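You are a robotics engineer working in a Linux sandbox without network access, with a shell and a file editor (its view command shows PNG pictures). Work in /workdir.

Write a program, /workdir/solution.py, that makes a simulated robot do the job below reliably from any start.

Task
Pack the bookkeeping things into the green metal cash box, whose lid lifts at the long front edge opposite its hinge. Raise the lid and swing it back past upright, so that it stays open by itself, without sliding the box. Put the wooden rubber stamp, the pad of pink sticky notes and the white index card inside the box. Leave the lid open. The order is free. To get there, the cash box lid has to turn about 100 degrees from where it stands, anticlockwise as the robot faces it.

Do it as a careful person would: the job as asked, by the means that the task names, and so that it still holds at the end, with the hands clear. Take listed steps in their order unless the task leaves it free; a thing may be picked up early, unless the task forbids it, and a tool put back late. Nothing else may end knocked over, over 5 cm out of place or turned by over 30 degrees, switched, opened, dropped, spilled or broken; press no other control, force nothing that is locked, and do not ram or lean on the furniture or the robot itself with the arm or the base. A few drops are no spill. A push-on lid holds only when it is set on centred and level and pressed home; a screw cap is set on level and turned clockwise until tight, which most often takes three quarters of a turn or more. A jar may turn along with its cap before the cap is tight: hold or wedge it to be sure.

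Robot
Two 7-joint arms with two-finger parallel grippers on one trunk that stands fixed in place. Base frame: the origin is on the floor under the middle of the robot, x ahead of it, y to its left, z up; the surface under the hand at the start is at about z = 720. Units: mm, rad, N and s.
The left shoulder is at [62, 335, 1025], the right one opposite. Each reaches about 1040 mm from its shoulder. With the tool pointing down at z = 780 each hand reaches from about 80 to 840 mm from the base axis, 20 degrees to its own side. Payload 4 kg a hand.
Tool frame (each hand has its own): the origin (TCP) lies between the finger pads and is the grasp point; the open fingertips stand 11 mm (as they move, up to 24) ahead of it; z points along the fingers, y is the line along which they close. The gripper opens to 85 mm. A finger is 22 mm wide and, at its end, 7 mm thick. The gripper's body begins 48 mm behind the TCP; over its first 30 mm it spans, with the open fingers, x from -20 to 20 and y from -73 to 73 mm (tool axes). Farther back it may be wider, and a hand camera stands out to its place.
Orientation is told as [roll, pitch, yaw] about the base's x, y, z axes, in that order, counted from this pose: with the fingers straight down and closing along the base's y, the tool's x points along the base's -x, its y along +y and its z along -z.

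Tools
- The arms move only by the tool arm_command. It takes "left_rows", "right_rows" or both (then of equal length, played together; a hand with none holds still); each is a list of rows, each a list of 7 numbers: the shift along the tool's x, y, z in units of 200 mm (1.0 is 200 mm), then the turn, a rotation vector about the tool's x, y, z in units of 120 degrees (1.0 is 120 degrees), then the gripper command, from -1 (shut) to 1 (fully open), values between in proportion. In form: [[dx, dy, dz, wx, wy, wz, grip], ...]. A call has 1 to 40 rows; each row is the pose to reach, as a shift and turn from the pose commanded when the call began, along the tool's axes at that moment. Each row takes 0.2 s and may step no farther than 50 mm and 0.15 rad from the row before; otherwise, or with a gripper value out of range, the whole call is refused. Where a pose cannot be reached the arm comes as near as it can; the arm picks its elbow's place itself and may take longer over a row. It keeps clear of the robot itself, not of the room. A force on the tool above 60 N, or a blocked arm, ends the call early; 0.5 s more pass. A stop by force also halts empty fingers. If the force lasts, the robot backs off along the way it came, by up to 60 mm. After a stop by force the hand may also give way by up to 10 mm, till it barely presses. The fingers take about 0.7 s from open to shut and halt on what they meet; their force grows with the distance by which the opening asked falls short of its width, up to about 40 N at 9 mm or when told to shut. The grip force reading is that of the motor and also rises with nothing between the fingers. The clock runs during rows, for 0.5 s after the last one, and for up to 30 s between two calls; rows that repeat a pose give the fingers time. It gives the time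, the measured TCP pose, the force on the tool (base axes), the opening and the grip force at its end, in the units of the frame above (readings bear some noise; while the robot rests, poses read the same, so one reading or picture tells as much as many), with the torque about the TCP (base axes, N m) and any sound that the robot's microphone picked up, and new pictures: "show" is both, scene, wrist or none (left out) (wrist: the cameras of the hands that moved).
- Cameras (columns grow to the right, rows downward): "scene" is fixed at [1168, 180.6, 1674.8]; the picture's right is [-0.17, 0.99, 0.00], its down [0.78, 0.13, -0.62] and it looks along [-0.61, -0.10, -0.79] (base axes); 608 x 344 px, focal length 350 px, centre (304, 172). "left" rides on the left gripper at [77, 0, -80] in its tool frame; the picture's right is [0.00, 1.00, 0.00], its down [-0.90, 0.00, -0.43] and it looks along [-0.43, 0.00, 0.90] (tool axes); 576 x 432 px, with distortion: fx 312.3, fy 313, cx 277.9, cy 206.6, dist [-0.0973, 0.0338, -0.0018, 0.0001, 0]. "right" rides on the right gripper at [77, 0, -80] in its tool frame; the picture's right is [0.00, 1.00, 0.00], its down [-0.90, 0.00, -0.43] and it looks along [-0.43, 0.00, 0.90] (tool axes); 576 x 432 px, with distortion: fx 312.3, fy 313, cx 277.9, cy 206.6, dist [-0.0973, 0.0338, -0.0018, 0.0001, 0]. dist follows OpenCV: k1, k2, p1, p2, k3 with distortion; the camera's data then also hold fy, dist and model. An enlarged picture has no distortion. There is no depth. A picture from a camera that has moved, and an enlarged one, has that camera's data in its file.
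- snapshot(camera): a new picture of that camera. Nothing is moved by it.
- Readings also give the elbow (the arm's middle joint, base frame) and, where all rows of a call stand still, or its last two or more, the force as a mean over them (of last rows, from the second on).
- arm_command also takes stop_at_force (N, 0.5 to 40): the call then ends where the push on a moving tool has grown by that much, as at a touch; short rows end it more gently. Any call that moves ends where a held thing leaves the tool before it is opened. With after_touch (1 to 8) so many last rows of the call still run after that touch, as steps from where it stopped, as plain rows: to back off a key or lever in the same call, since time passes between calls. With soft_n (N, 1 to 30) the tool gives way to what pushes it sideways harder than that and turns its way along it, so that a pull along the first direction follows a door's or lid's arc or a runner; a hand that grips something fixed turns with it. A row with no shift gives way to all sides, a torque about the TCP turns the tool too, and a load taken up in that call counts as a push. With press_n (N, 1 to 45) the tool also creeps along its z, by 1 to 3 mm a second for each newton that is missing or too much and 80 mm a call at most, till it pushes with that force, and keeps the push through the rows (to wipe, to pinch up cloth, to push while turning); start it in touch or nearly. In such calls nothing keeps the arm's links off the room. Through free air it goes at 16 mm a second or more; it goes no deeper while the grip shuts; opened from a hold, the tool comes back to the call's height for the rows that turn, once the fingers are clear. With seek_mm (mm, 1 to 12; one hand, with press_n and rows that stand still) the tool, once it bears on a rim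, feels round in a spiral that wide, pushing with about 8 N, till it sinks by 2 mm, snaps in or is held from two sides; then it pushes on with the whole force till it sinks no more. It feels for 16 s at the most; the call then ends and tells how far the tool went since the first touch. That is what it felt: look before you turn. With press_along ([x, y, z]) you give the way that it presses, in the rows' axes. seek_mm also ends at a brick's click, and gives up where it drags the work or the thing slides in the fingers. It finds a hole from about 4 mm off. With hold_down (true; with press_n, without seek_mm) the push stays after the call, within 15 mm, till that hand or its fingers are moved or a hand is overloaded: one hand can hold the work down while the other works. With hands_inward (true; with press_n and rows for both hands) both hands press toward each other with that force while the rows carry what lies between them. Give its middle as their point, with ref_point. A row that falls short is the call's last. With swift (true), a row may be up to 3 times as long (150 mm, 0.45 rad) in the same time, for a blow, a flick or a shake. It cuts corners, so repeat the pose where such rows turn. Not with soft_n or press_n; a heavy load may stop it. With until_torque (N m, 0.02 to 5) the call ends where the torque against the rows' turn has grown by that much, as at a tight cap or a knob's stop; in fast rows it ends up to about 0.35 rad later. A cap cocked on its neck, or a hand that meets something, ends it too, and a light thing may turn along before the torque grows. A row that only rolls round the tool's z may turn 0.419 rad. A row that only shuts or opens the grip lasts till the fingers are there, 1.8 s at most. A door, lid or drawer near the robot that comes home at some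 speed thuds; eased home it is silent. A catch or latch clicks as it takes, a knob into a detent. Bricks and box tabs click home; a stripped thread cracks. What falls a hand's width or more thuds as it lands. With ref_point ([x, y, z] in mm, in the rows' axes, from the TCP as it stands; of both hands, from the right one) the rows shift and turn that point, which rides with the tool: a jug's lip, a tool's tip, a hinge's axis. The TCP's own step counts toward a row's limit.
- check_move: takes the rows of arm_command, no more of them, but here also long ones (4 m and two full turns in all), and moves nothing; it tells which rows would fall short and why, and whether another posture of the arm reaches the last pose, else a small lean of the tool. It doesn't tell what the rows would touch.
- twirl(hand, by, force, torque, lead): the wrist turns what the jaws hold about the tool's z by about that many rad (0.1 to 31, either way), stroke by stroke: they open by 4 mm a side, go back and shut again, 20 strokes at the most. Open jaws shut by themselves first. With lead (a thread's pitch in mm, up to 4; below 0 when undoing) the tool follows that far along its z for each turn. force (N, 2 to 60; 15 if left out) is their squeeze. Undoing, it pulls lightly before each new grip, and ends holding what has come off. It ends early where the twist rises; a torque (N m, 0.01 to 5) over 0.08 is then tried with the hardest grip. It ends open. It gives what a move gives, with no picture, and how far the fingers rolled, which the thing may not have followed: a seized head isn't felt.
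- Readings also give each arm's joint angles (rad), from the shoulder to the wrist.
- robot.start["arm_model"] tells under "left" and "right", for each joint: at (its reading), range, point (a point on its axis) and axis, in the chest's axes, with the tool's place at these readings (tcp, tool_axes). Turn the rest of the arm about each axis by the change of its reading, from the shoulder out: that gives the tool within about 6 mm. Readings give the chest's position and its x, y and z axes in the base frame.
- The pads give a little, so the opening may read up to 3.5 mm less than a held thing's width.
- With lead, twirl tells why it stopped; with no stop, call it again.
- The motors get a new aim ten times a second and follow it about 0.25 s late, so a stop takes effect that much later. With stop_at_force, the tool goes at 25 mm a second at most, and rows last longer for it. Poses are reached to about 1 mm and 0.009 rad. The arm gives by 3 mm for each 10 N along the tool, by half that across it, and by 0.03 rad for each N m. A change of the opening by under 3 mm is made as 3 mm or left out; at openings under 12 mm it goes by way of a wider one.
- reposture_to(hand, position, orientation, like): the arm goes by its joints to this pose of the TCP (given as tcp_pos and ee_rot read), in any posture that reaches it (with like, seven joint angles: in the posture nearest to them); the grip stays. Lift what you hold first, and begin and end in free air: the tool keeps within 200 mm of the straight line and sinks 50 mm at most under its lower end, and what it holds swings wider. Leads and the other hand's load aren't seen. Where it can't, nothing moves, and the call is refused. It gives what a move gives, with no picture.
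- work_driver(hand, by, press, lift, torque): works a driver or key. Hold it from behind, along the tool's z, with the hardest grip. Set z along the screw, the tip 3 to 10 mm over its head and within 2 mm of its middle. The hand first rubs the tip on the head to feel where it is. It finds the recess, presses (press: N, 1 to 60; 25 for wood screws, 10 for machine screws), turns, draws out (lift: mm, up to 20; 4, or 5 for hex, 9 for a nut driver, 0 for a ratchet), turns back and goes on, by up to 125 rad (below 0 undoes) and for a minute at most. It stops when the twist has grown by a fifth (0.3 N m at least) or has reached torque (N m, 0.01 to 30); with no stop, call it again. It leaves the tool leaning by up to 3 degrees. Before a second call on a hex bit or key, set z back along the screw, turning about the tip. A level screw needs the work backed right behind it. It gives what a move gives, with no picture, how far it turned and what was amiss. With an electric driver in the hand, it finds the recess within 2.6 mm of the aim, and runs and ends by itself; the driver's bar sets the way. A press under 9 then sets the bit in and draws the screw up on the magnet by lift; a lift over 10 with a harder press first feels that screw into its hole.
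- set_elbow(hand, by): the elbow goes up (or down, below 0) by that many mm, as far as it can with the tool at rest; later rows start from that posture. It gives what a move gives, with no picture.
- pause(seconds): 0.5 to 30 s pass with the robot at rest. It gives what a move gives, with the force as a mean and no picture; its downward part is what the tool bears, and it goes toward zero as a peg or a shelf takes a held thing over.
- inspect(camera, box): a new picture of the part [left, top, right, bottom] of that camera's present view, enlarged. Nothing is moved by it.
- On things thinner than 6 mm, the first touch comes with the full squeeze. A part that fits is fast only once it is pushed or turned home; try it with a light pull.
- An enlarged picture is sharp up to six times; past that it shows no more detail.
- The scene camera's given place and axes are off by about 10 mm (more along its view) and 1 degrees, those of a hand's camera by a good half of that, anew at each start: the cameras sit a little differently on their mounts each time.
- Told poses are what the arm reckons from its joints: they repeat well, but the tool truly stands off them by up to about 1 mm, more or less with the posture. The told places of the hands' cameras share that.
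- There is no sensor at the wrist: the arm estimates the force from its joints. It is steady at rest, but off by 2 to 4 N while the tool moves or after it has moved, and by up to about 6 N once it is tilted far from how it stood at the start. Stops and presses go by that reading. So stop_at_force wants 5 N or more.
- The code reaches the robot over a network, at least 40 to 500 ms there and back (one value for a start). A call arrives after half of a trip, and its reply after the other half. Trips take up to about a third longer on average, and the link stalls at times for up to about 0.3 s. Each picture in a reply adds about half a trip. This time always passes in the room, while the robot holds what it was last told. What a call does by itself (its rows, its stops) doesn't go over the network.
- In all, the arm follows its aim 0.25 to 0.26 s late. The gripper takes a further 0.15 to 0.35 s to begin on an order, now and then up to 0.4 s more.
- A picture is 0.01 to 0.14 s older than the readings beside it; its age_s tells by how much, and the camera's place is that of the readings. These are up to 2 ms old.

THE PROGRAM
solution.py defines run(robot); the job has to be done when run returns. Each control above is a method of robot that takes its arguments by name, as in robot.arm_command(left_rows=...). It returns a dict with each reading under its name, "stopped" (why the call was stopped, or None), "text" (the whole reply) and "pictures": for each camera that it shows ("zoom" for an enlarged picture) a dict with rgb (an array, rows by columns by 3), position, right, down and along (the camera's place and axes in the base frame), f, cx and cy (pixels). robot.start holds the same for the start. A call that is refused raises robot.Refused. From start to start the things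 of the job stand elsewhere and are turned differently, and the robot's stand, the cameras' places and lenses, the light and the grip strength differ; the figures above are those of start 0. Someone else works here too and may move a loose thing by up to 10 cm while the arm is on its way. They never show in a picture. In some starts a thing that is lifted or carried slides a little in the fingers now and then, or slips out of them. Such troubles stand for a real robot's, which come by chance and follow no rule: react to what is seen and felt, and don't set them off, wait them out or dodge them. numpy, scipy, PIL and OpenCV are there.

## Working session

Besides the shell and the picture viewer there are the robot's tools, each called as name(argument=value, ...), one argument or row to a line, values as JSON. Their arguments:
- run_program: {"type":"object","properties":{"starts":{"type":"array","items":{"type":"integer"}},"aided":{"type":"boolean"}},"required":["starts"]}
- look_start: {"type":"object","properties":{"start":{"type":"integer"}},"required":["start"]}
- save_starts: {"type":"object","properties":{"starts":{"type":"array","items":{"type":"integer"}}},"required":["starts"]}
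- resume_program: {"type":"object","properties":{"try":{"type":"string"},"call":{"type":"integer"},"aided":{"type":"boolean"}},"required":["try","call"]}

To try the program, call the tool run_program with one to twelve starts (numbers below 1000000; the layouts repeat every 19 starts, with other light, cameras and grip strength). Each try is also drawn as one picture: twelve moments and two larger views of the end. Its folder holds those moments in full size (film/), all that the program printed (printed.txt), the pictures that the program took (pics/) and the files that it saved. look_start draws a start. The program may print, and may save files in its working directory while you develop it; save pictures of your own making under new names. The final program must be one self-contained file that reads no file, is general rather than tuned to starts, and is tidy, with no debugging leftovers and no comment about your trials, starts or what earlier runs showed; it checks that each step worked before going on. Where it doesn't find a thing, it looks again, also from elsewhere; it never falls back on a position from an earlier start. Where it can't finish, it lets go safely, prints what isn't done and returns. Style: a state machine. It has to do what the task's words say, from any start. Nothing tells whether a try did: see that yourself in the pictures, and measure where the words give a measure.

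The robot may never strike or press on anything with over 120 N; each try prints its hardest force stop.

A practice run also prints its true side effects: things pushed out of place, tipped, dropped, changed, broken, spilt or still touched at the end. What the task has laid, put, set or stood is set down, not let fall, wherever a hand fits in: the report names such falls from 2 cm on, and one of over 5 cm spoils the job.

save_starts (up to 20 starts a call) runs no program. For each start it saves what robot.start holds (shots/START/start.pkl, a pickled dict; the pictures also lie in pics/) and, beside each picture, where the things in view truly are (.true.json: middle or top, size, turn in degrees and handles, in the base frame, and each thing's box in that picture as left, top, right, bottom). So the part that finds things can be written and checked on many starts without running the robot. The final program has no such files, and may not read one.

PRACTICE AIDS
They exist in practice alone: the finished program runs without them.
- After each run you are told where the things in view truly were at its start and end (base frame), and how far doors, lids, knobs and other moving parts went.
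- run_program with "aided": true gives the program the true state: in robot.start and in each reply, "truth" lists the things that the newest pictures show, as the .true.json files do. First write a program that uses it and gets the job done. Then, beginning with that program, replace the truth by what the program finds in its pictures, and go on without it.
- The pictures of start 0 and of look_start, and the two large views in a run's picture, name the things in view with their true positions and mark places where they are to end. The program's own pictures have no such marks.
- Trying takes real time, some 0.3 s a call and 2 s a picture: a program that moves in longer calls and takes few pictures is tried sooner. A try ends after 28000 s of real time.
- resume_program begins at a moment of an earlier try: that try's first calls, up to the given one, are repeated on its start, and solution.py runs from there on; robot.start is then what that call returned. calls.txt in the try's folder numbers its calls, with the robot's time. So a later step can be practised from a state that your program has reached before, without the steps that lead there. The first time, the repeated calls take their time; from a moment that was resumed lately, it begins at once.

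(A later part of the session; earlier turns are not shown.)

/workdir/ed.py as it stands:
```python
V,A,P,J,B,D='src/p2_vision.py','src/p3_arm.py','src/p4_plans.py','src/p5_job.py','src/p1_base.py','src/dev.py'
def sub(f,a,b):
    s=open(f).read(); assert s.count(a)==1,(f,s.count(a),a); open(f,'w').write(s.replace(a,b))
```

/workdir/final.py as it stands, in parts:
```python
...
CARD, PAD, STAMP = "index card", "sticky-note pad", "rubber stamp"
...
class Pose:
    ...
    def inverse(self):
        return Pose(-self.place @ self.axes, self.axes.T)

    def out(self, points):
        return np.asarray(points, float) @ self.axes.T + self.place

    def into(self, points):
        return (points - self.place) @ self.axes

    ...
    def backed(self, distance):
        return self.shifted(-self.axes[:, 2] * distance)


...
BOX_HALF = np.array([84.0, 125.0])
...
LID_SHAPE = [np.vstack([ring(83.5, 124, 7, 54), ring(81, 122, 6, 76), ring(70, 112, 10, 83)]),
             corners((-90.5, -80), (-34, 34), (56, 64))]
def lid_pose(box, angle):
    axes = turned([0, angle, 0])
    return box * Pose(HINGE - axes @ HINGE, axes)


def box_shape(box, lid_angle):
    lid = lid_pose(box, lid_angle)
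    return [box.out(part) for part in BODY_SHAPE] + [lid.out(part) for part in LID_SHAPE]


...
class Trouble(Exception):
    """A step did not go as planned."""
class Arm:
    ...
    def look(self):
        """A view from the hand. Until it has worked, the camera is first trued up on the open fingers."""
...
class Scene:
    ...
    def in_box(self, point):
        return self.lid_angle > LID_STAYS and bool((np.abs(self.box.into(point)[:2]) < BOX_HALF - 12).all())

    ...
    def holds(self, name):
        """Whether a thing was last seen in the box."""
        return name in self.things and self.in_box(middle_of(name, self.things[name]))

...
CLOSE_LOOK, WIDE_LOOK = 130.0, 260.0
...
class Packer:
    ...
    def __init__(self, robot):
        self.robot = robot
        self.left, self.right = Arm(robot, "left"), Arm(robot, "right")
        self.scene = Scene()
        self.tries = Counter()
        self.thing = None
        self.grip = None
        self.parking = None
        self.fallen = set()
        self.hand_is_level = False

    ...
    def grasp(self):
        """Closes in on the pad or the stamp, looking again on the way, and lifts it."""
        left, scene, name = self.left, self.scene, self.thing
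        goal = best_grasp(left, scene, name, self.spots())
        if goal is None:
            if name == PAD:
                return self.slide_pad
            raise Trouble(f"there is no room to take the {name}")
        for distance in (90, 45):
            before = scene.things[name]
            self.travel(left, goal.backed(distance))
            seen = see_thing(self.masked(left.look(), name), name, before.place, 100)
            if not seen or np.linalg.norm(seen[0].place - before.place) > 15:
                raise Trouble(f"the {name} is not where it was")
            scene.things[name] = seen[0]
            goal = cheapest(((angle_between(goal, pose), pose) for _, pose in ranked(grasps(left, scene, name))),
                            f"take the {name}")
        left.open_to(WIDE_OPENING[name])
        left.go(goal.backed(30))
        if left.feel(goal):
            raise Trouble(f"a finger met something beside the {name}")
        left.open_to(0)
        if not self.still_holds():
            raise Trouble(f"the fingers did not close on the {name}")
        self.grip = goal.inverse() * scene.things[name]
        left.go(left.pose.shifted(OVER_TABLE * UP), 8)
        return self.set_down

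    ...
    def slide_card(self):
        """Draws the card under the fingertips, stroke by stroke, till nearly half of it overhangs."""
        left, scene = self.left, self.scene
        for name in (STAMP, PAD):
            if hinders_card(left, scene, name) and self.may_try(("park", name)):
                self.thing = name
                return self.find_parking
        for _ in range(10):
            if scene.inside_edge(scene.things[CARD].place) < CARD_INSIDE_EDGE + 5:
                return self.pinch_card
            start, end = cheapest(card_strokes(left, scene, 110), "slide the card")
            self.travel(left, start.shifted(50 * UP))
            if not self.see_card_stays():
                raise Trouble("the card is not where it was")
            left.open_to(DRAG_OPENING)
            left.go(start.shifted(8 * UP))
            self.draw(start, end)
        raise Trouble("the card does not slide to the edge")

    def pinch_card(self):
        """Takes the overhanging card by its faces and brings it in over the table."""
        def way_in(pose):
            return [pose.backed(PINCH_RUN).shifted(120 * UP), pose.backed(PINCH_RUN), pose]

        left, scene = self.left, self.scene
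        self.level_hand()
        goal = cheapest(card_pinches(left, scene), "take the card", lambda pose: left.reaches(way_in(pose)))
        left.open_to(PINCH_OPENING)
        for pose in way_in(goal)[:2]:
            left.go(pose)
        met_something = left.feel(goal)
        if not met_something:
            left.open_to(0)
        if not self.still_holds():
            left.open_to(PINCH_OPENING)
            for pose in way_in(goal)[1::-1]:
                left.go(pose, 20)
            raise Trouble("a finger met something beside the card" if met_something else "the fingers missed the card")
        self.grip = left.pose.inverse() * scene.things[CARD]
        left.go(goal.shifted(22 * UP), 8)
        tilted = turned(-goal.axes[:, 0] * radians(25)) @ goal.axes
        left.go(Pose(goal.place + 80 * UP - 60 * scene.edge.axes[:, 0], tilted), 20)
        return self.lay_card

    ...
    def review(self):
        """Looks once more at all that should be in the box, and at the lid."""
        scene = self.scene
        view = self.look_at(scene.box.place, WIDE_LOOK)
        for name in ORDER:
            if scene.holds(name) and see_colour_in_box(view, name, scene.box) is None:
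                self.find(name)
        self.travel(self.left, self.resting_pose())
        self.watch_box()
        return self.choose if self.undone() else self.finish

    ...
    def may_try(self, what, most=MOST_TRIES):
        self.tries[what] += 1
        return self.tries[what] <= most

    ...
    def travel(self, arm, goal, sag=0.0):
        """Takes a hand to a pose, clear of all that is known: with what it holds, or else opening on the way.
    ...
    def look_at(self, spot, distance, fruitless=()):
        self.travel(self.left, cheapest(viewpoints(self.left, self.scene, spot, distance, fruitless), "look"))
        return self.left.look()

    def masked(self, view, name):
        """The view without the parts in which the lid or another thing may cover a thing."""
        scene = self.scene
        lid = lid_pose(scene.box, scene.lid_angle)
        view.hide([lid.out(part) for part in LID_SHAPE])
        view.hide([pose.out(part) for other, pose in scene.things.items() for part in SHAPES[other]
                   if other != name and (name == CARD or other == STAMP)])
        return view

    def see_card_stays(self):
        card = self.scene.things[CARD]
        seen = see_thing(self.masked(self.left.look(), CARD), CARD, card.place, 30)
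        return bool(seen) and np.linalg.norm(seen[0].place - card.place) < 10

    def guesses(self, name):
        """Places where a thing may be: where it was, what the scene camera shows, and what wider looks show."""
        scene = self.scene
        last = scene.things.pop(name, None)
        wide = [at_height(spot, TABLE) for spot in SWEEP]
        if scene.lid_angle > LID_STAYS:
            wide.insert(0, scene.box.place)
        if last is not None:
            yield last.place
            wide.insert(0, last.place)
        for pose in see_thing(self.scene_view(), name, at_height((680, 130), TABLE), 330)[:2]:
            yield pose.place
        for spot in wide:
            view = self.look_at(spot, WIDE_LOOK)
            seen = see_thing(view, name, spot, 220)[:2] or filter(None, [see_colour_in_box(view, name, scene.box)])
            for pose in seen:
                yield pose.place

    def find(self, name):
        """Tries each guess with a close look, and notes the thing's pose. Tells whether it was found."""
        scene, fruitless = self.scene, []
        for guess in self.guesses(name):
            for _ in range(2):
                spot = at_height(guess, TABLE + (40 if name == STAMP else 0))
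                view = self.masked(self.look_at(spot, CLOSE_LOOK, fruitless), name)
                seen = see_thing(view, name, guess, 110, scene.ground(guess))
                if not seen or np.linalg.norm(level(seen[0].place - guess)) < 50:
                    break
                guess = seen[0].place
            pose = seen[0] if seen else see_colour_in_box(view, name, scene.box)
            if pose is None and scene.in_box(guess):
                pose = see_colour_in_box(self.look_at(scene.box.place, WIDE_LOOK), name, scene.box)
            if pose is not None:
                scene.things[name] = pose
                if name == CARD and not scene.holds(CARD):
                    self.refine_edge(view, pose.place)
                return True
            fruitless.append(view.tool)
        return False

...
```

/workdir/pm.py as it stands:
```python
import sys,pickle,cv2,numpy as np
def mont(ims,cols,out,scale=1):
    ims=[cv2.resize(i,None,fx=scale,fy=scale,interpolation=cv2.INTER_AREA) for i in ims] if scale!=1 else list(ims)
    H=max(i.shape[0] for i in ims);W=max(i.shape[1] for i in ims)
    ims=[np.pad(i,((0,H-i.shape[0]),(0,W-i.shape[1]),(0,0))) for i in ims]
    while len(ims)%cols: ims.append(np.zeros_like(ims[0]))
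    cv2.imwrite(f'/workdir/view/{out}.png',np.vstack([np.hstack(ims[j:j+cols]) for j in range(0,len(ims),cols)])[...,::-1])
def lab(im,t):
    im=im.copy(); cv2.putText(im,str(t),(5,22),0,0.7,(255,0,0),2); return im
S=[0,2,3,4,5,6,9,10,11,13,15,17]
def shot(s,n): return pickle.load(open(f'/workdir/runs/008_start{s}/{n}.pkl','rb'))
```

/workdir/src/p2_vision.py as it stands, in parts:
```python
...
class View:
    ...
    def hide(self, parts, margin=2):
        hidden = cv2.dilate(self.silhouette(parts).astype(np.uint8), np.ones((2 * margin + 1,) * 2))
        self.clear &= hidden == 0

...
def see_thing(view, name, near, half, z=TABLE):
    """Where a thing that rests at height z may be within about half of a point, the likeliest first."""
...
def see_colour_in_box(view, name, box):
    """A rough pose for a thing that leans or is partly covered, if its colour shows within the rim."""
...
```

run_program(
  starts=[1027,1075,1084,70,71,72,73,74,75,76,77,78],
  aided=true,
)

```text
start 1027: the program ran to its end; ended at 264 s after 148 calls; force stops 0; side effects: none; picture: runs/039_start1027/film.png
truly, at the start (base frame, mm): cash box lid middle [483.0, -224.0, 796.0], turned to -0.0 degrees (shut 0.0, open 105.0); rubber stamp middle [594.0, -33.0, 759.0], turned -6.0 degrees; sticky notes middle [491.0, 153.0, 725.0], turned 39.0 degrees; index card middle [636.0, 152.0, 721.0], turned -52.0 degrees; cash box middle [484.0, -223.0, 746.0], turned -45.0 degrees
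truly, at the end (base frame, mm): cash box lid middle [576.0, -131.0, 854.0], turned to 105.0 degrees (shut 0.0, open 105.0); rubber stamp middle [408.0, -202.0, 763.0], turned -45.0 degrees; cash box top [484.0, -223.0, 724.0], turned -45.0 degrees; sticky notes middle [485.0, -196.0, 729.0], turned -46.0 degrees; index card middle [516.0, -249.0, 732.0], turned -45.0 degrees; cash box middle [484.0, -223.0, 746.0], turned -45.0 degrees
truly, parts that move: cash box lid turns from 0 (shut) to 105 (open) degrees: -0 at the start, -0 to 105 on the way, 105 at the end
The lid is open and all three things are in the box.

start 1075: the program ran to its end; ended at 371 s after 204 calls; force stops 0; side effects: none; picture: runs/039_start1075/film.png
truly, at the start (base frame, mm): cash box lid middle [518.0, -189.0, 796.0], turned to -0.0 degrees (shut 0.0, open 105.0); rubber stamp middle [564.0, -46.0, 759.0], turned 78.0 degrees; sticky notes middle [414.0, 23.0, 725.0], turned 106.0 degrees; index card middle [647.0, 228.0, 721.0], turned -153.0 degrees; cash box middle [520.0, -187.0, 746.0], turned -45.0 degrees
truly, at the end (base frame, mm): cash box lid middle [612.0, -96.0, 854.0], turned to 105.0 degrees (shut 0.0, open 105.0); rubber stamp middle [440.0, -166.0, 763.0], turned 134.0 degrees; cash box top [520.0, -187.0, 724.0], turned -45.0 degrees; sticky notes middle [519.0, -158.0, 729.0], turned 46.0 degrees; index card middle [555.0, -233.0, 725.0], turned -141.0 degrees; cash box middle [520.0, -187.0, 746.0], turned -45.0 degrees
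truly, parts that move: cash box lid turns from 0 (shut) to 105 (open) degrees: -0 at the start, -0 to 105 on the way, 105 at the end
grasp: the sticky-note pad is not where it was
The lid is open and all three things are in the box.

start 1084: the program ran to its end; ended at 319 s after 218 calls; force stops 0; side effects: none; picture: runs/039_start1084/film.png
truly, at the start (base frame, mm): cash box lid middle [483.0, -224.0, 796.0], turned to -0.0 degrees (shut 0.0, open 105.0); rubber stamp middle [594.0, -33.0, 759.0], turned -6.0 degrees; sticky notes middle [491.0, 153.0, 725.0], turned 39.0 degrees; index card middle [636.0, 152.0, 721.0], turned -52.0 degrees; cash box middle [484.0, -223.0, 746.0], turned -45.0 degrees
truly, at the end (base frame, mm): cash box lid middle [576.0, -131.0, 854.0], turned to 105.0 degrees (shut 0.0, open 105.0); rubber stamp middle [407.0, -200.0, 763.0], turned -47.0 degrees; cash box top [484.0, -223.0, 724.0], turned -45.0 degrees; sticky notes middle [485.0, -194.0, 729.0], turned 45.0 degrees; index card middle [512.0, -254.0, 732.0], turned -46.0 degrees; cash box middle [484.0, -223.0, 746.0], turned -45.0 degrees
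truly, parts that move: cash box lid turns from 0 (shut) to 105 (open) degrees: -0 at the start, -0 to 105 on the way, 105 at the end
The lid is open and all three things are in the box.

start 70: the program ran to its end; ended at 220 s after 128 calls; force stops 0; side effects: none; picture: runs/039_start70/film.png
truly, at the start (base frame, mm): cash box lid middle [518.0, -189.0, 796.0], turned to -0.0 degrees (shut 0.0, open 105.0); rubber stamp middle [597.0, 167.0, 759.0], turned 125.0 degrees; sticky notes middle [535.0, 82.0, 725.0], turned -60.0 degrees; index card middle [725.0, 401.0, 721.0], turned 47.0 degrees; cash box middle [520.0, -187.0, 746.0], turned -45.0 degrees
truly, at the end (base frame, mm): cash box lid middle [611.0, -96.0, 854.0], turned to 105.0 degrees (shut 0.0, open 105.0); rubber stamp middle [541.0, -235.0, 763.0], turned 45.0 degrees; cash box top [519.0, -188.0, 724.0], turned -45.0 degrees; sticky notes middle [492.0, -188.0, 729.0], turned 135.0 degrees; index card middle [725.0, 401.0, 721.0], turned 47.0 degrees; cash box middle [519.0, -188.0, 746.0], turned -45.0 degrees
truly, parts that move: cash box lid turns from 0 (shut) to 105 (open) degrees: -0 at the start, -0 to 105 on the way, 105 at the end
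grasp: the sticky-note pad is not where it was
set_down: there is no free way for the left hand
The lid is open and all three things are in the box.

start 71: the program ran to its end; ended at 334 s after 181 calls; force stops 0; side effects: none; picture: runs/039_start71/film.png
truly, at the start (base frame, mm): cash box lid middle [483.0, -224.0, 796.0], turned to -0.0 degrees (shut 0.0, open 105.0); rubber stamp middle [557.0, 201.0, 759.0], turned -130.0 degrees; sticky notes middle [578.0, -4.0, 725.0], turned -18.0 degrees; index card middle [726.0, 355.0, 721.0], turned -172.0 degrees; cash box middle [484.0, -223.0, 746.0], turned -45.0 degrees
truly, at the end (base frame, mm): cash box lid middle [576.0, -131.0, 854.0], turned to 105.0 degrees (shut 0.0, open 105.0); rubber stamp middle [398.0, -207.0, 763.0], turned -45.0 degrees; cash box top [484.0, -223.0, 724.0], turned -45.0 degrees; sticky notes middle [483.0, -194.0, 729.0], turned -135.0 degrees; index card middle [519.0, -268.0, 725.0], turned -143.0 degrees; cash box middle [484.0, -223.0, 746.0], turned -45.0 degrees
truly, parts that move: cash box lid turns from 0 (shut) to 105 (open) degrees: -0 at the start, -0 to 105 on the way, 105 at the end
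The lid is open and all three things are in the box.

start 72: the program ran to its end; ended at 300 s after 175 calls; force stops 0; side effects: none; picture: runs/039_start72/film.png
truly, at the start (base frame, mm): cash box lid middle [554.0, -154.0, 796.0], turned to -0.0 degrees (shut 0.0, open 105.0); rubber stamp middle [457.0, 37.0, 759.0], turned -104.0 degrees; sticky notes middle [565.0, 220.0, 725.0], turned -93.0 degrees; index card middle [776.0, 235.0, 721.0], turned -17.0 degrees
truly, at the end (base frame, mm): cash box lid middle [647.0, -60.0, 854.0], turned to 105.0 degrees (shut 0.0, open 105.0); rubber stamp middle [477.0, -131.0, 763.0], turned -46.0 degrees; cash box top [555.0, -152.0, 724.0], turned -45.0 degrees; sticky notes middle [556.0, -123.0, 729.0], turned 135.0 degrees; index card middle [585.0, -181.0, 732.0], turned -46.0 degrees; cash box middle [555.0, -152.0, 746.0], turned -45.0 degrees
truly, parts that move: cash box lid turns from 0 (shut) to 105 (open) degrees: -0 at the start, -0 to 105 on the way, 105 at the end
grasp: the sticky-note pad is not where it was
The lid is open and all three things are in the box.

start 73: the program ran to its end; ended at 371 s after 225 calls; force stops 0; side effects: none; picture: runs/039_start73/film.png
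truly, at the start (base frame, mm): cash box lid middle [483.0, -224.0, 796.0], turned to -0.0 degrees (shut 0.0, open 105.0); rubber stamp middle [535.0, -47.0, 759.0], turned -173.0 degrees; sticky notes middle [577.0, 71.0, 725.0], turned 58.0 degrees; index card middle [728.0, 315.0, 721.0], turned -82.0 degrees; cash box middle [484.0, -223.0, 746.0], turned -45.0 degrees
truly, at the end (base frame, mm): cash box lid middle [576.0, -131.0, 854.0], turned to 105.0 degrees (shut 0.0, open 105.0); rubber stamp middle [405.0, -201.0, 763.0], turned 136.0 degrees; cash box top [484.0, -223.0, 724.0], turned -45.0 degrees; sticky notes middle [486.0, -193.0, 729.0], turned 136.0 degrees; index card middle [507.0, -249.0, 733.0], turned -55.0 degrees; cash box middle [484.0, -223.0, 746.0], turned -45.0 degrees
truly, parts that move: cash box lid turns from 0 (shut) to 105 (open) degrees: -0 at the start, -0 to 105 on the way, 105 at the end
set_down: stopped in row 14 (left hand): the held thing left the tool; the commanded pose is now the measured one
The lid is open and all three things are in the box.

start 74: the program ran to its end; ended at 350 s after 211 calls; force stops 0; side effects: none; picture: runs/039_start74/film.png
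truly, at the start (base frame, mm): cash box lid middle [589.0, -189.0, 796.0], turned to -0.0 degrees (shut 0.0, open 105.0); rubber stamp middle [687.0, 30.0, 759.0], turned -134.0 degrees; sticky notes middle [527.0, 44.0, 725.0], turned -130.0 degrees; index card middle [750.0, 277.0, 721.0], turned 9.0 degrees; cash box middle [590.0, -188.0, 746.0], turned -45.0 degrees
truly, at the end (base frame, mm): cash box lid middle [682.0, -96.0, 854.0], turned to 105.0 degrees (shut 0.0, open 105.0); rubber stamp middle [504.0, -174.0, 763.0], turned -45.0 degrees; cash box top [590.0, -187.0, 724.0], turned -45.0 degrees; sticky notes middle [583.0, -152.0, 729.0], turned 135.0 degrees; index card middle [630.0, -233.0, 725.0], turned 42.0 degrees; cash box middle [590.0, -187.0, 746.0], turned -45.0 degrees
truly, parts that move: cash box lid turns from 0 (shut) to 105 (open) degrees: -0 at the start, -0 to 105 on the way, 105 at the end
The lid is open and all three things are in the box.

start 75: the program ran to its end; ended at 437 s after 322 calls; force stops 0; side effects: none; picture: runs/039_start75/film.png
truly, at the start (base frame, mm): cash box lid middle [518.0, -189.0, 796.0], turned to -0.0 degrees (shut 0.0, open 105.0); rubber stamp middle [607.0, 30.0, 759.0], turned -99.0 degrees; sticky notes middle [448.0, 37.0, 725.0], turned -44.0 degrees; index card middle [745.0, 218.0, 721.0], turned -28.0 degrees; cash box middle [520.0, -187.0, 746.0], turned -45.0 degrees
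truly, at the end (base frame, mm): cash box lid middle [612.0, -95.0, 854.0], turned to 105.0 degrees (shut 0.0, open 105.0); rubber stamp middle [447.0, -173.0, 763.0], turned -52.0 degrees; cash box top [520.0, -187.0, 724.0], turned -45.0 degrees; sticky notes middle [412.0, -70.0, 725.0], turned -135.0 degrees; index card middle [548.0, -217.0, 725.0], turned -44.0 degrees; cash box middle [520.0, -187.0, 746.0], turned -45.0 degrees
truly, parts that move: cash box lid turns from 0 (shut) to 105 (open) degrees: -0 at the start, -0 to 105 on the way, 105 at the end
set_down: stopped in row 7 (left hand): the held thing left the tool; the commanded pose is now the measured one
grasp: the sticky-note pad is not where it was
grasp: the sticky-note pad is not where it was
grasp: the sticky-note pad is not where it was
grasp: the sticky-note pad is not where it was
grasp: the sticky-note pad is not where it was
grasp: the sticky-note pad is not where it was
grasp: the sticky-note pad is not where it was
Not done: the sticky-note pad was not seen in the box

start 76: the program ran to its end; ended at 328 s after 202 calls; force stops 0; side effects: none; picture: runs/039_start76/film.png
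truly, at the start (base frame, mm): cash box lid middle [518.0, -189.0, 796.0], turned to -0.0 degrees (shut 0.0, open 105.0); rubber stamp middle [726.0, 149.0, 759.0], turned -41.0 degrees; sticky notes middle [483.0, 151.0, 725.0], turned -131.0 degrees; index card middle [846.0, 315.0, 721.0], turned 91.0 degrees; cash box middle [520.0, -187.0, 746.0], turned -45.0 degrees
truly, at the end (base frame, mm): cash box lid middle [612.0, -96.0, 854.0], turned to 105.0 degrees (shut 0.0, open 105.0); rubber stamp middle [440.0, -167.0, 763.0], turned -46.0 degrees; cash box top [520.0, -187.0, 724.0], turned -45.0 degrees; sticky notes middle [519.0, -159.0, 729.0], turned 45.0 degrees; index card middle [545.0, -203.0, 734.0], turned 106.0 degrees; cash box middle [520.0, -187.0, 746.0], turned -45.0 degrees
truly, parts that move: cash box lid turns from 0 (shut) to 105 (open) degrees: -0 at the start, -0 to 105 on the way, 105 at the end
grasp: the sticky-note pad is not where it was
set_down: stopped in row 27 (left hand): the held thing left the tool; the commanded pose is now the measured one
The lid is open and all three things are in the box.

start 77: the program ran to its end; ended at 256 s after 152 calls; force stops 0; side effects: none; picture: runs/039_start77/film.png
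truly, at the start (base frame, mm): cash box lid middle [483.0, -224.0, 796.0], turned to -0.0 degrees (shut 0.0, open 105.0); rubber stamp middle [594.0, -33.0, 759.0], turned -6.0 degrees; sticky notes middle [491.0, 153.0, 725.0], turned 40.0 degrees; index card middle [636.0, 152.0, 721.0], turned -52.0 degrees; cash box middle [484.0, -223.0, 746.0], turned -45.0 degrees
truly, at the end (base frame, mm): cash box lid middle [576.0, -131.0, 854.0], turned to 105.0 degrees (shut 0.0, open 105.0); rubber stamp middle [407.0, -202.0, 763.0], turned -45.0 degrees; cash box top [484.0, -223.0, 724.0], turned -45.0 degrees; sticky notes middle [485.0, -195.0, 729.0], turned -46.0 degrees; index card middle [514.0, -250.0, 732.0], turned -46.0 degrees; cash box middle [484.0, -223.0, 746.0], turned -45.0 degrees
truly, parts that move: cash box lid turns from 0 (shut) to 105 (open) degrees: -0 at the start, -0 to 105 on the way, 105 at the end
The lid is open and all three things are in the box.

start 78: the program ran to its end; ended at 337 s after 209 calls; force stops 0; side effects: none; picture: runs/039_start78/film.png
truly, at the start (base frame, mm): cash box lid middle [518.0, -260.0, 796.0], turned to -0.0 degrees (shut 0.0, open 105.0); rubber stamp middle [572.0, -101.0, 759.0], turned -137.0 degrees; sticky notes middle [572.0, 150.0, 725.0], turned -73.0 degrees; index card middle [712.0, 271.0, 721.0], turned -43.0 degrees; cash box middle [520.0, -258.0, 746.0], turned -45.0 degrees
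truly, at the end (base frame, mm): cash box lid middle [612.0, -166.0, 854.0], turned to 105.0 degrees (shut 0.0, open 105.0); rubber stamp middle [435.0, -242.0, 763.0], turned 130.0 degrees; cash box top [520.0, -258.0, 724.0], turned -45.0 degrees; sticky notes middle [506.0, -228.0, 729.0], turned 135.0 degrees; index card middle [549.0, -287.0, 731.0], turned -46.0 degrees; cash box middle [520.0, -258.0, 746.0], turned -45.0 degrees
truly, parts that move: cash box lid turns from 0 (shut) to 105 (open) degrees: -0 at the start, -0 to 105 on the way, 105 at the end
grasp: the sticky-note pad is not where it was
The lid is open and all three things are in the box.
```

```bash
cd /workdir && python3 lg.py 039 70 25 128 s | cut -c1-200; echo; python3 lg.py 039 75 55 100 s | cut -c1-200
```

```text
 #31 snap right  T:lid [612,-96,854],105,None
 track_box (0.96,[515.6,-182.4,720,44.5],105.0)
STATE locate pad 
 #34 snap left 
 see_solid pad []
 see_sheet pad [(1,[534.9,80.8,720,30.4],1.0)]
STATE grasp pad 
 #37 snap left 
 see_solid pad [(0.7,[534.2,81.5,720,30.6],1.0)]
 #40 snap left  T:pad [541,37,725],-59,0
 see_solid pad [(0.93,[539.8,41.8,720,31.1],1.0)]
TROUBLE grasp the pad is not where it was
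STATE recover pad 
 #46 snap right  T:pad [546,-4,725],-58,0
 track_box (0.96,[515.9,-182.1,720,44.7],105.0)
STATE locate pad 
 #49 snap left 
 see_solid pad [(0.97,[546.6,-5.7,720,32.5],1.0)]
 #52 snap left 
 see_solid pad [(0.97,[546.8,-4.8,720,32.5],1.0)]
STATE grasp pad 
 #55 snap left 
 see_solid pad [(0.98,[546.2,-5,720,32.5],1.0)]
 #58 snap left 
 see_solid pad [(0.98,[546,-5.2,720,32.4],1.0)]
 #61 arm_ l n=8 stop_at [547.5,-3.9,739.9] F [1.1,0.2,0.6] w 85.2 0.0
STATE set_down pad 
TROUBLE set_down there is no free way for the left hand
STATE recover pad 
STATE set_down pad 
 carry pad len 362 z 52.0 52.0 21.0 inside 74.0 twist [32 -135.] cpu 1.4
 #69 snap right  T:lid [611,-96,854],105,None T:pad [365,-30,741],135,0 T:box [519,-188,746],-45,0
 track_box (0.96,[512.3,-179.6,720,43.1],105.0)
 #70 snap left  T:pad [366,-30,741],135,0
 track_held pad [-1.3 0.1 1.8 0.2]
 carry pad len 263 z 21.0 71.0 36.0 inside 74.0 twist [-135 -135.] cpu 1.0
 #73 arm_ l n=3 stop_at [490.2,-189.9,755.5] F [0.1,-0.8,1.4] w 76.0 29.5
 #74 arm_ l n=11 stop_at [489.1,-190.3,744] F [0.9,-1.4,1.1] w 76.0 29.5 stopped in row 11 (left hand): the force on the tool changed by as much as was asked; the commanded pose now lies on the rows l
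STATE check pad 
 #79 snap left  T:pad [492,-188,729],135,0
 see_solid pad [(0.98,[491.4,-188.8,724,45 ],1.0)]
STATE locate card 
 #80 snap scene 
 see_sheet card [(0.75,[350.4,6.4,720,134.1],1.0)]
 #83 snap left 
 see_sheet card []
 see_colour_in_box card None
 #86 snap left 
 see_sheet card []
 see_colour_in_box card [493.2 -186.2 720 45 ]
 #89 snap left 
 see_sheet card []
 see_colour_in_box card None
 #92 snap left 
 see_colour_in_box card [489.9 -182.4 720 45 ]
STATE locate stamp 
 #96 snap left 
 see_solid stamp [(0.95,[597.3,165.7,720,-56.1],1.0)]
STATE grasp stamp 
 #99 snap left 
 see_solid stamp [(0.97,[597.9,165.9,720,125 ],1.0)]
 #102 snap left 
 see_solid stamp [(0.97,[597.4,165.7,720,125.3],1.0)]
 #105 arm_ l n=8 stop_at [596.8,166.1,788.2] F [0.1,-0.5,0.6] w 60.0 0.0
STATE set_down stamp 
 carry stamp len 343 z 57.0 57.0 53.0 inside 80.0 twist [0 -80.] cpu 1.2
 #111 snap right  T:stamp [399,-67,771],45,1
 track_box (0.95,[513,-180.2,720,43.6],105.0)
 #112 snap left 
 track_held stamp [-0.6 0.1 0.9 1 ]
 carry stamp len 291 z 53.0 117.0 72.0 inside 126.0 twist [-80 -80.] cpu 2.0
 #115 arm_ l n=4 stop_at [540,-236,803.4] F [0.8,-1,0.2] w 31.2 29.9
 #116 arm_ l n=11 stop_at [540.8,-236.2,792.4] F [0.7,-1.1,1] w 31.2 30.3 stopped in row 11 (left hand): the force on the tool changed by as much as was asked; the commanded pose now lies on the rows 
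STATE check stamp 
 #121 snap left  T:stamp [541,-235,763],45,0
 see_solid stamp [(0.82,[540.7,-236.5,724,-137.9],1.0)]
STATE review stamp 
 #124 snap left 
 see_colour_in_box pad [491.5 -190.2 720 45 ]
 see_colour_in_box card [496.4 -177.2 720 45 ]
 see_colour_in_box stamp [545.5 -243.4 720 45 ]
 #128 snap right 
 track_box (0.96,[515.4,-182.6,720,44.8],105.0)
STATE finish stamp 
STATE report stamp 
END cpu 67.039771379 {box: 1,survey: 1,lid: 1,pad: 2,recover: 2,(put,pad): 1,card: 1,stamp: 1,review: 1}

 #57 snap left 
 see_solid pad [(0.98,[447.9,37.8,720,46.6],1.0)]
STATE grasp pad 
 #60 snap left 
 see_solid pad [(0.98,[449,38.4,720,46.6],1.0)]
 #63 snap left 
 see_solid pad [(0.99,[448.1,37.8,720,46.5],1.0)]
 #66 arm_ l n=8 stop_at [448.5,38.7,735.8] F [-0.3,0.4,0.9] w 85.2 0.0
STATE set_down pad 
 carry pad len 151 z 21.0 21.0 21.0 inside 85.0 twist [47 45.] cpu 0.0
 #71 arm_ l n=1 stop_at [563.9,134.1,748.4] F [-0.5,0.9,-0.6] w 76.0 21.1
 #72 arm_ l n=11 stop_at [564.8,134.8,737] F [-0.3,1.7,1.2] w 76.0 21.8 stopped in row 9 (left hand): the force on the tool changed by as much as was asked; the commanded pose now lies on the rows lin
STATE check pad 
 #77 snap left  T:pad [564,133,725],-46,0
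 see_solid pad [(0.98,[563,132.9,720,44.4],1.0)]
STATE open_lid pad 
 #82 snap right 
 track_box (0.93,[518.5,-186,720,44.7],0.0)
 #94 snap right  T:lid [612,-95,854],105,None
 track_box (0.99,[518.1,-181.8,720,44.6],105.0)
STATE locate pad 
 #97 snap left 
 see_solid pad []
 see_sheet pad [(0.98,[563.8,134.1,720,44.3],1.0),(0.6,[467.1,120.6,720,44.7],1.0)]
STATE grasp pad 
 #100 snap left 
 see_solid pad [(0.99,[564.5,133.5,720,44.8],1.0)]
```

```bash
cd /workdir && python3 lg.py 039 75 100 150 s | cut -c1-200; python3 lg.py 039 70 58 68 v | cut -c1-250; python3 rv.py 3 039:70:34,80,83,86,92,124
```

```text
 #100 snap left 
 see_solid pad [(0.99,[564.5,133.5,720,44.8],1.0)]
 #103 snap left 
 see_solid pad [(0.99,[563.7,133.8,720,44.5],1.0)]
 #106 arm_ l n=8 stop_at [563.6,134.1,737] F [-0.1,0.8,1.9] w 85.2 0.1
STATE set_down pad 
 carry pad len 262 z 21.0 21.0 21.0 inside 73.0 twist [-45 -135.] cpu 0.5
 #111 snap right  T:pad [364,-30,741],-135,0
 track_box (0.98,[516.8,-180.7,720,43.9],105.0)
 #112 snap left 
 track_held pad [-0.5 -0 2.3 0.3]
 carry pad len 261 z 21.0 71.0 36.0 inside 74.0 twist [-135 -135.] cpu 1.0
 #114 arm_ l n=11 [452.1,-101.9,801.6] F [-1.2,1.6,0.7] w 6.8 2.2 stopped in row 7 (left hand): the held thing left the tool
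TROUBLE set_down stopped in row 7 (left hand): the held thing left the tool
STATE recover pad 
 #120 snap right  T:pad [412,-70,725],-135,0
 track_box (0.99,[518.2,-181.9,720,44.7],105.0)
STATE check pad 
 #124 snap left 
 see_solid pad [(0.74,[406.4,-66.2,724,44.8],1.0)]
 #127 snap left 
 see_solid pad [(0.97,[411,-70.4,720,44.4],1.0)]
STATE locate pad 
 #130 snap left 
 see_solid pad [(0.97,[412.6,-70.5,720,44.6],1.0)]
STATE grasp pad 
 #133 snap left 
 see_solid pad [(0.68,[400.5,-57.6,720,43.9],1.0)]
TROUBLE grasp the pad is not where it was
STATE recover pad 
 #140 snap right 
 track_box (0.99,[517.6,-182,720,44.4],105.0)
STATE locate pad 
 #144 snap left 
 see_solid pad [(0.97,[411.2,-69.7,720,44.1],1.0)]
STATE grasp pad 
 #147 snap left 
 see_solid pad [(0.67,[400.1,-58.2,720,44.7],1.0)]
TROUBLE grasp the pad is not where it was
STATE recover pad 
 #58 snap left 
 see_solid pad [(0.98,[546,-5.2,720,32.4],1.0)]
 #59 arm_ l n=3 [563.7,5.8,781] F [1.2,-1,0.4] w 85.2 0.1
 #60 arm_ l n=1 [559.8,2.9,766.5] F [0.8,-1.7,1.6] w 85.2 0.0
 #61 arm_ l n=8 stop_at [547.5,-3.9,739.9] F [1.1,0.2,0.6] w 85.2 0.0
 #62 arm_ l n=3 [547.9,-3.4,740.3] F [1,0,0.7] w 76.0 29.9
 #63 arm_ l n=3 [548.5,-3.3,756.4] F [1.3,2,-1] w 76.0 29.7
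STATE set_down pad | box [518.9 -187.6 720 45 ] 105.0 edge [548.7 260.9 720 135.2] {rubber: [594.4,163.2,720,124.5],sticky: [546,-5.2,720,32.4]}
TROUBLE set_down there is no free way for the left hand
STATE recover pad | box [518.9 -187.6 720 45 ] 105.0 edge [548.7 260.9 720 135.2] {rubber: [594.4,163.2,720,124.5],sticky: [546,-5.2,720,32.4]}
 #64 paus l n=0 [548.2,-3,755.7] F [1.4,2.4,-0.6] w 76.0 29.4
 #65 arm_ l n=3 [547.9,-3.5,786.4] F [0.8,0.8,-1.3] w 76.0 30.1
STATE set_down pad | box [518.9 -187.6 720 45 ] 105.0 edge [548.7 260.9 720 135.2] {rubber: [594.4,163.2,720,124.5],sticky: [546,-5.2,720,32.4]}
 carry pad len 362 z 52.0 52.0 21.0 inside 74.0 twist [32 -135.] cpu 1.4
 #67 arm_ l n=35 [363.8,-32.8,785.4] F [0.6,-0.9,0] w 76.0 29.3
 #68 arm_ l n=6 [362.1,-32.4,755.9] F [0.7,-1.3,0.3] w 76.0 30.4
```

View /workdir/view/a.png

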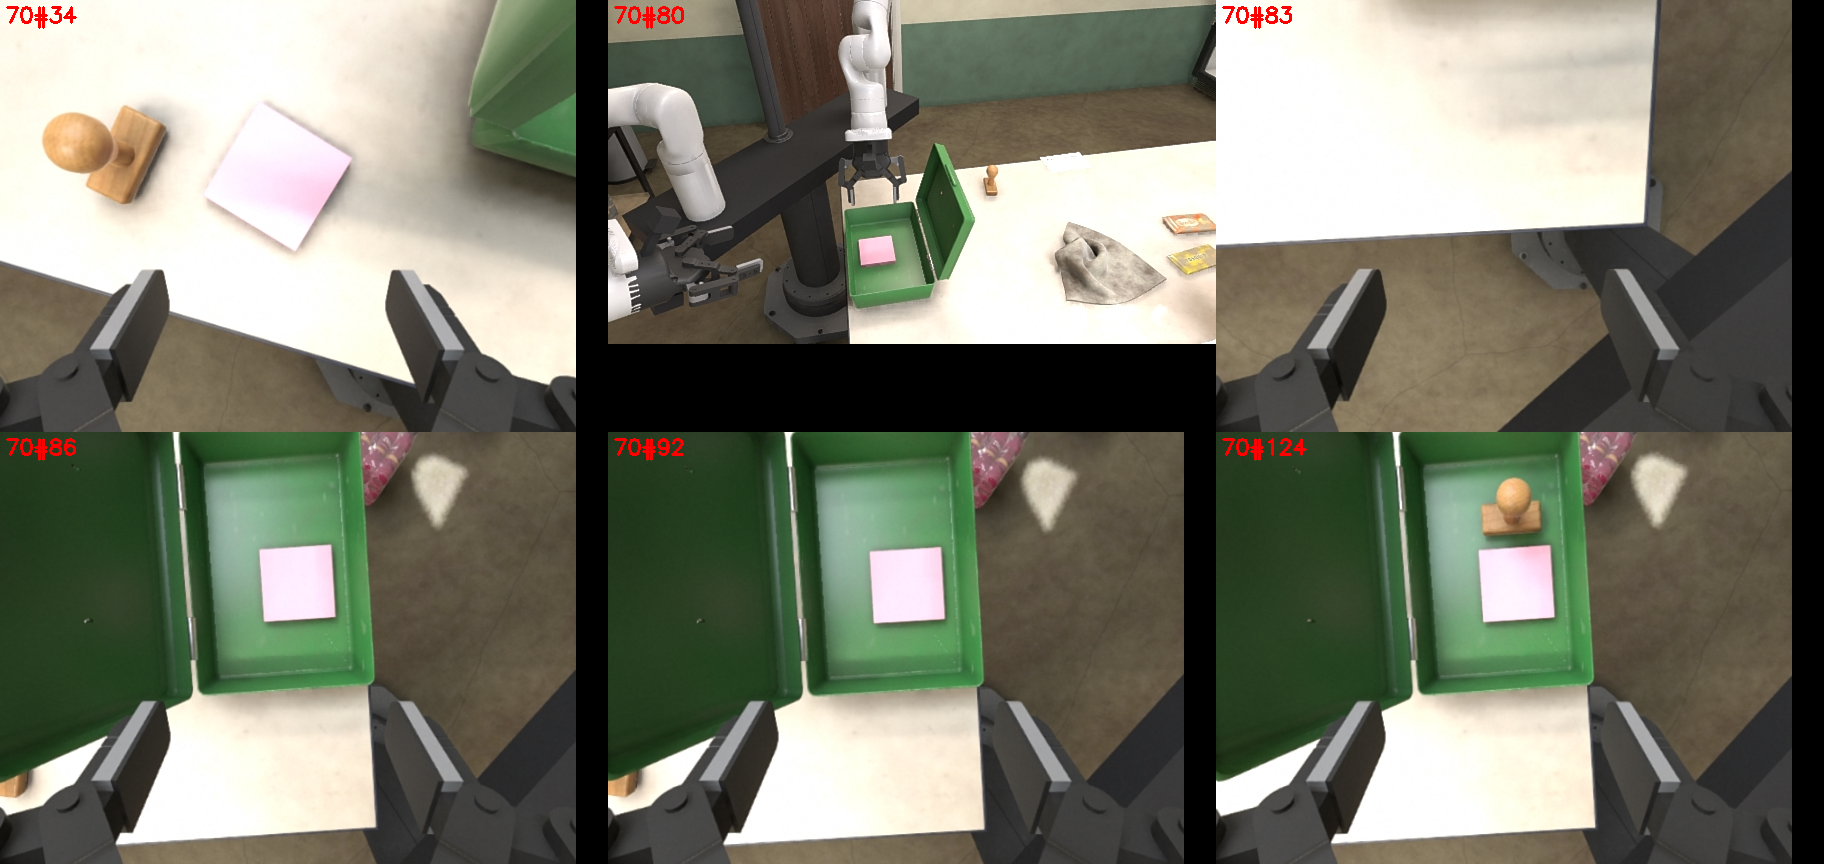

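```bash
cd /workdir && python3 - <<'E'
from ed import *
sub(J,'''        self.fallen = set()
''','''        self.taken, self.fallen = set(), set()
''')
sub(J,'''            seen = see_thing(self.masked(left.look(), name), name, before.place, 100)
            if not seen or np.linalg.norm(seen[0].place - before.place) > 15:
                raise Trouble(f"the {name} is not where it was")
            scene.things[name] = seen[0]
''','''            self.check_place(100, 15)
''')
sub(J,'''            before = scene.things[name]
            self.travel(left, goal.backed(distance))
''','''            self.travel(left, goal.backed(distance))
''')
sub(J,'''            if not self.see_card_stays():
                raise Trouble("the card is not where it was")
''','''            self.check_place(30, 10)
''')
sub(J,'''    def see_card_stays(self):
        card = self.scene.things[CARD]
        seen = see_thing(self.masked(self.left.look(), CARD), CARD, card.place, 30)
        return bool(seen) and np.linalg.norm(seen[0].place - card.place) < 10
''','''    def check_place(self, half, tolerance):
        """Looks from where the hand is whether the thing still lies where it was found, and notes its pose.

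        If this view keeps disagreeing with the close looks that find the thing, those are trusted.
        """
        name = self.thing
        place = self.scene.things[name].place
        seen = see_thing(self.masked(self.left.look(), name, place), name, place, half)
        if seen and np.linalg.norm(seen[0].place - place) < tolerance:
            self.scene.things[name] = seen[0]
        elif self.may_try(("find anew", name), 3):
            raise Trouble(f"the {name} is not where it was")
''')
sub(J,'''    def masked(self, view, name):
        """The view without the parts in which the lid or another thing may cover a thing."""
        scene = self.scene
        lid = lid_pose(scene.box, scene.lid_angle)
        view.hide([lid.out(part) for part in LID_SHAPE])
''','''    def masked(self, view, name, place):
        """The view without the parts in which the box, its lid or another thing may cover a thing at a place."""
        scene = self.scene
        body, *lid = box_shape(scene.box, scene.lid_angle)
        spot, eye = scene.box.into(np.array([place, view.camera.place]))[:, :2]
        beyond = np.abs(spot) > BOX_HALF
        behind_box = beyond.any() and (eye * np.sign(spot) < BOX_HALF)[beyond].all()
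        view.hide([body, *lid] if behind_box else lid)
''')
sub(J,'''            seen = see_thing(view, name, spot, 220)[:2] or filter(None, [see_colour_in_box(view, name, scene.box)])
''','''            seen = see_thing(view, name, spot, 220)[:2] or filter(None, [self.glimpse_in_box(view, name)])
''')
sub(J,"view = self.masked(self.look_at(spot, CLOSE_LOOK, fruitless), name)","view = self.masked(self.look_at(spot, CLOSE_LOOK, fruitless), name, guess)")
sub(J,'''            pose = seen[0] if seen else see_colour_in_box(view, name, scene.box)
            if pose is None and scene.in_box(guess):
                pose = see_colour_in_box(self.look_at(scene.box.place, WIDE_LOOK), name, scene.box)
''','''            pose = seen[0] if seen else self.glimpse_in_box(view, name)
            if pose is None and scene.in_box(guess):
                pose = self.glimpse_in_box(self.look_at(scene.box.place, WIDE_LOOK), name)
''')
sub(J,'''            if scene.holds(name) and see_colour_in_box(view, name, scene.box) is None:
''','''            if scene.holds(name) and self.glimpse_in_box(view, name) is None:
''')
sub(J,'''    def guesses(self, name):''','''    def glimpse_in_box(self, view, name):
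        """A rough pose for a thing that has been taken up, if its colour shows in the box; or None."""
        box = self.scene.box
        return see_colour_in_box(self.masked(view, name, box.place), name, box) if name in self.taken else None

    def guesses(self, name):''')
sub(J,'''        self.grip = goal.inverse() * scene.things[name]
''','''        self.grip = goal.inverse() * scene.things[name]
        self.taken.add(name)
''')
sub(J,'''        self.grip = left.pose.inverse() * scene.things[CARD]
''','''        self.grip = left.pose.inverse() * scene.things[CARD]
        self.taken.add(CARD)
''')
E
grep -n "def hide" -A4 src/p2_vision.py; python3 rv.py 3 039:75:124,127,133
```

```text
56:    def hide(self, parts, margin=2):
57-        hidden = cv2.dilate(self.silhouette(parts).astype(np.uint8), np.ones((2 * margin + 1,) * 2))
58-        self.clear &= hidden == 0
59-
60-    def sample(self, image, pixels, outside=None):
```

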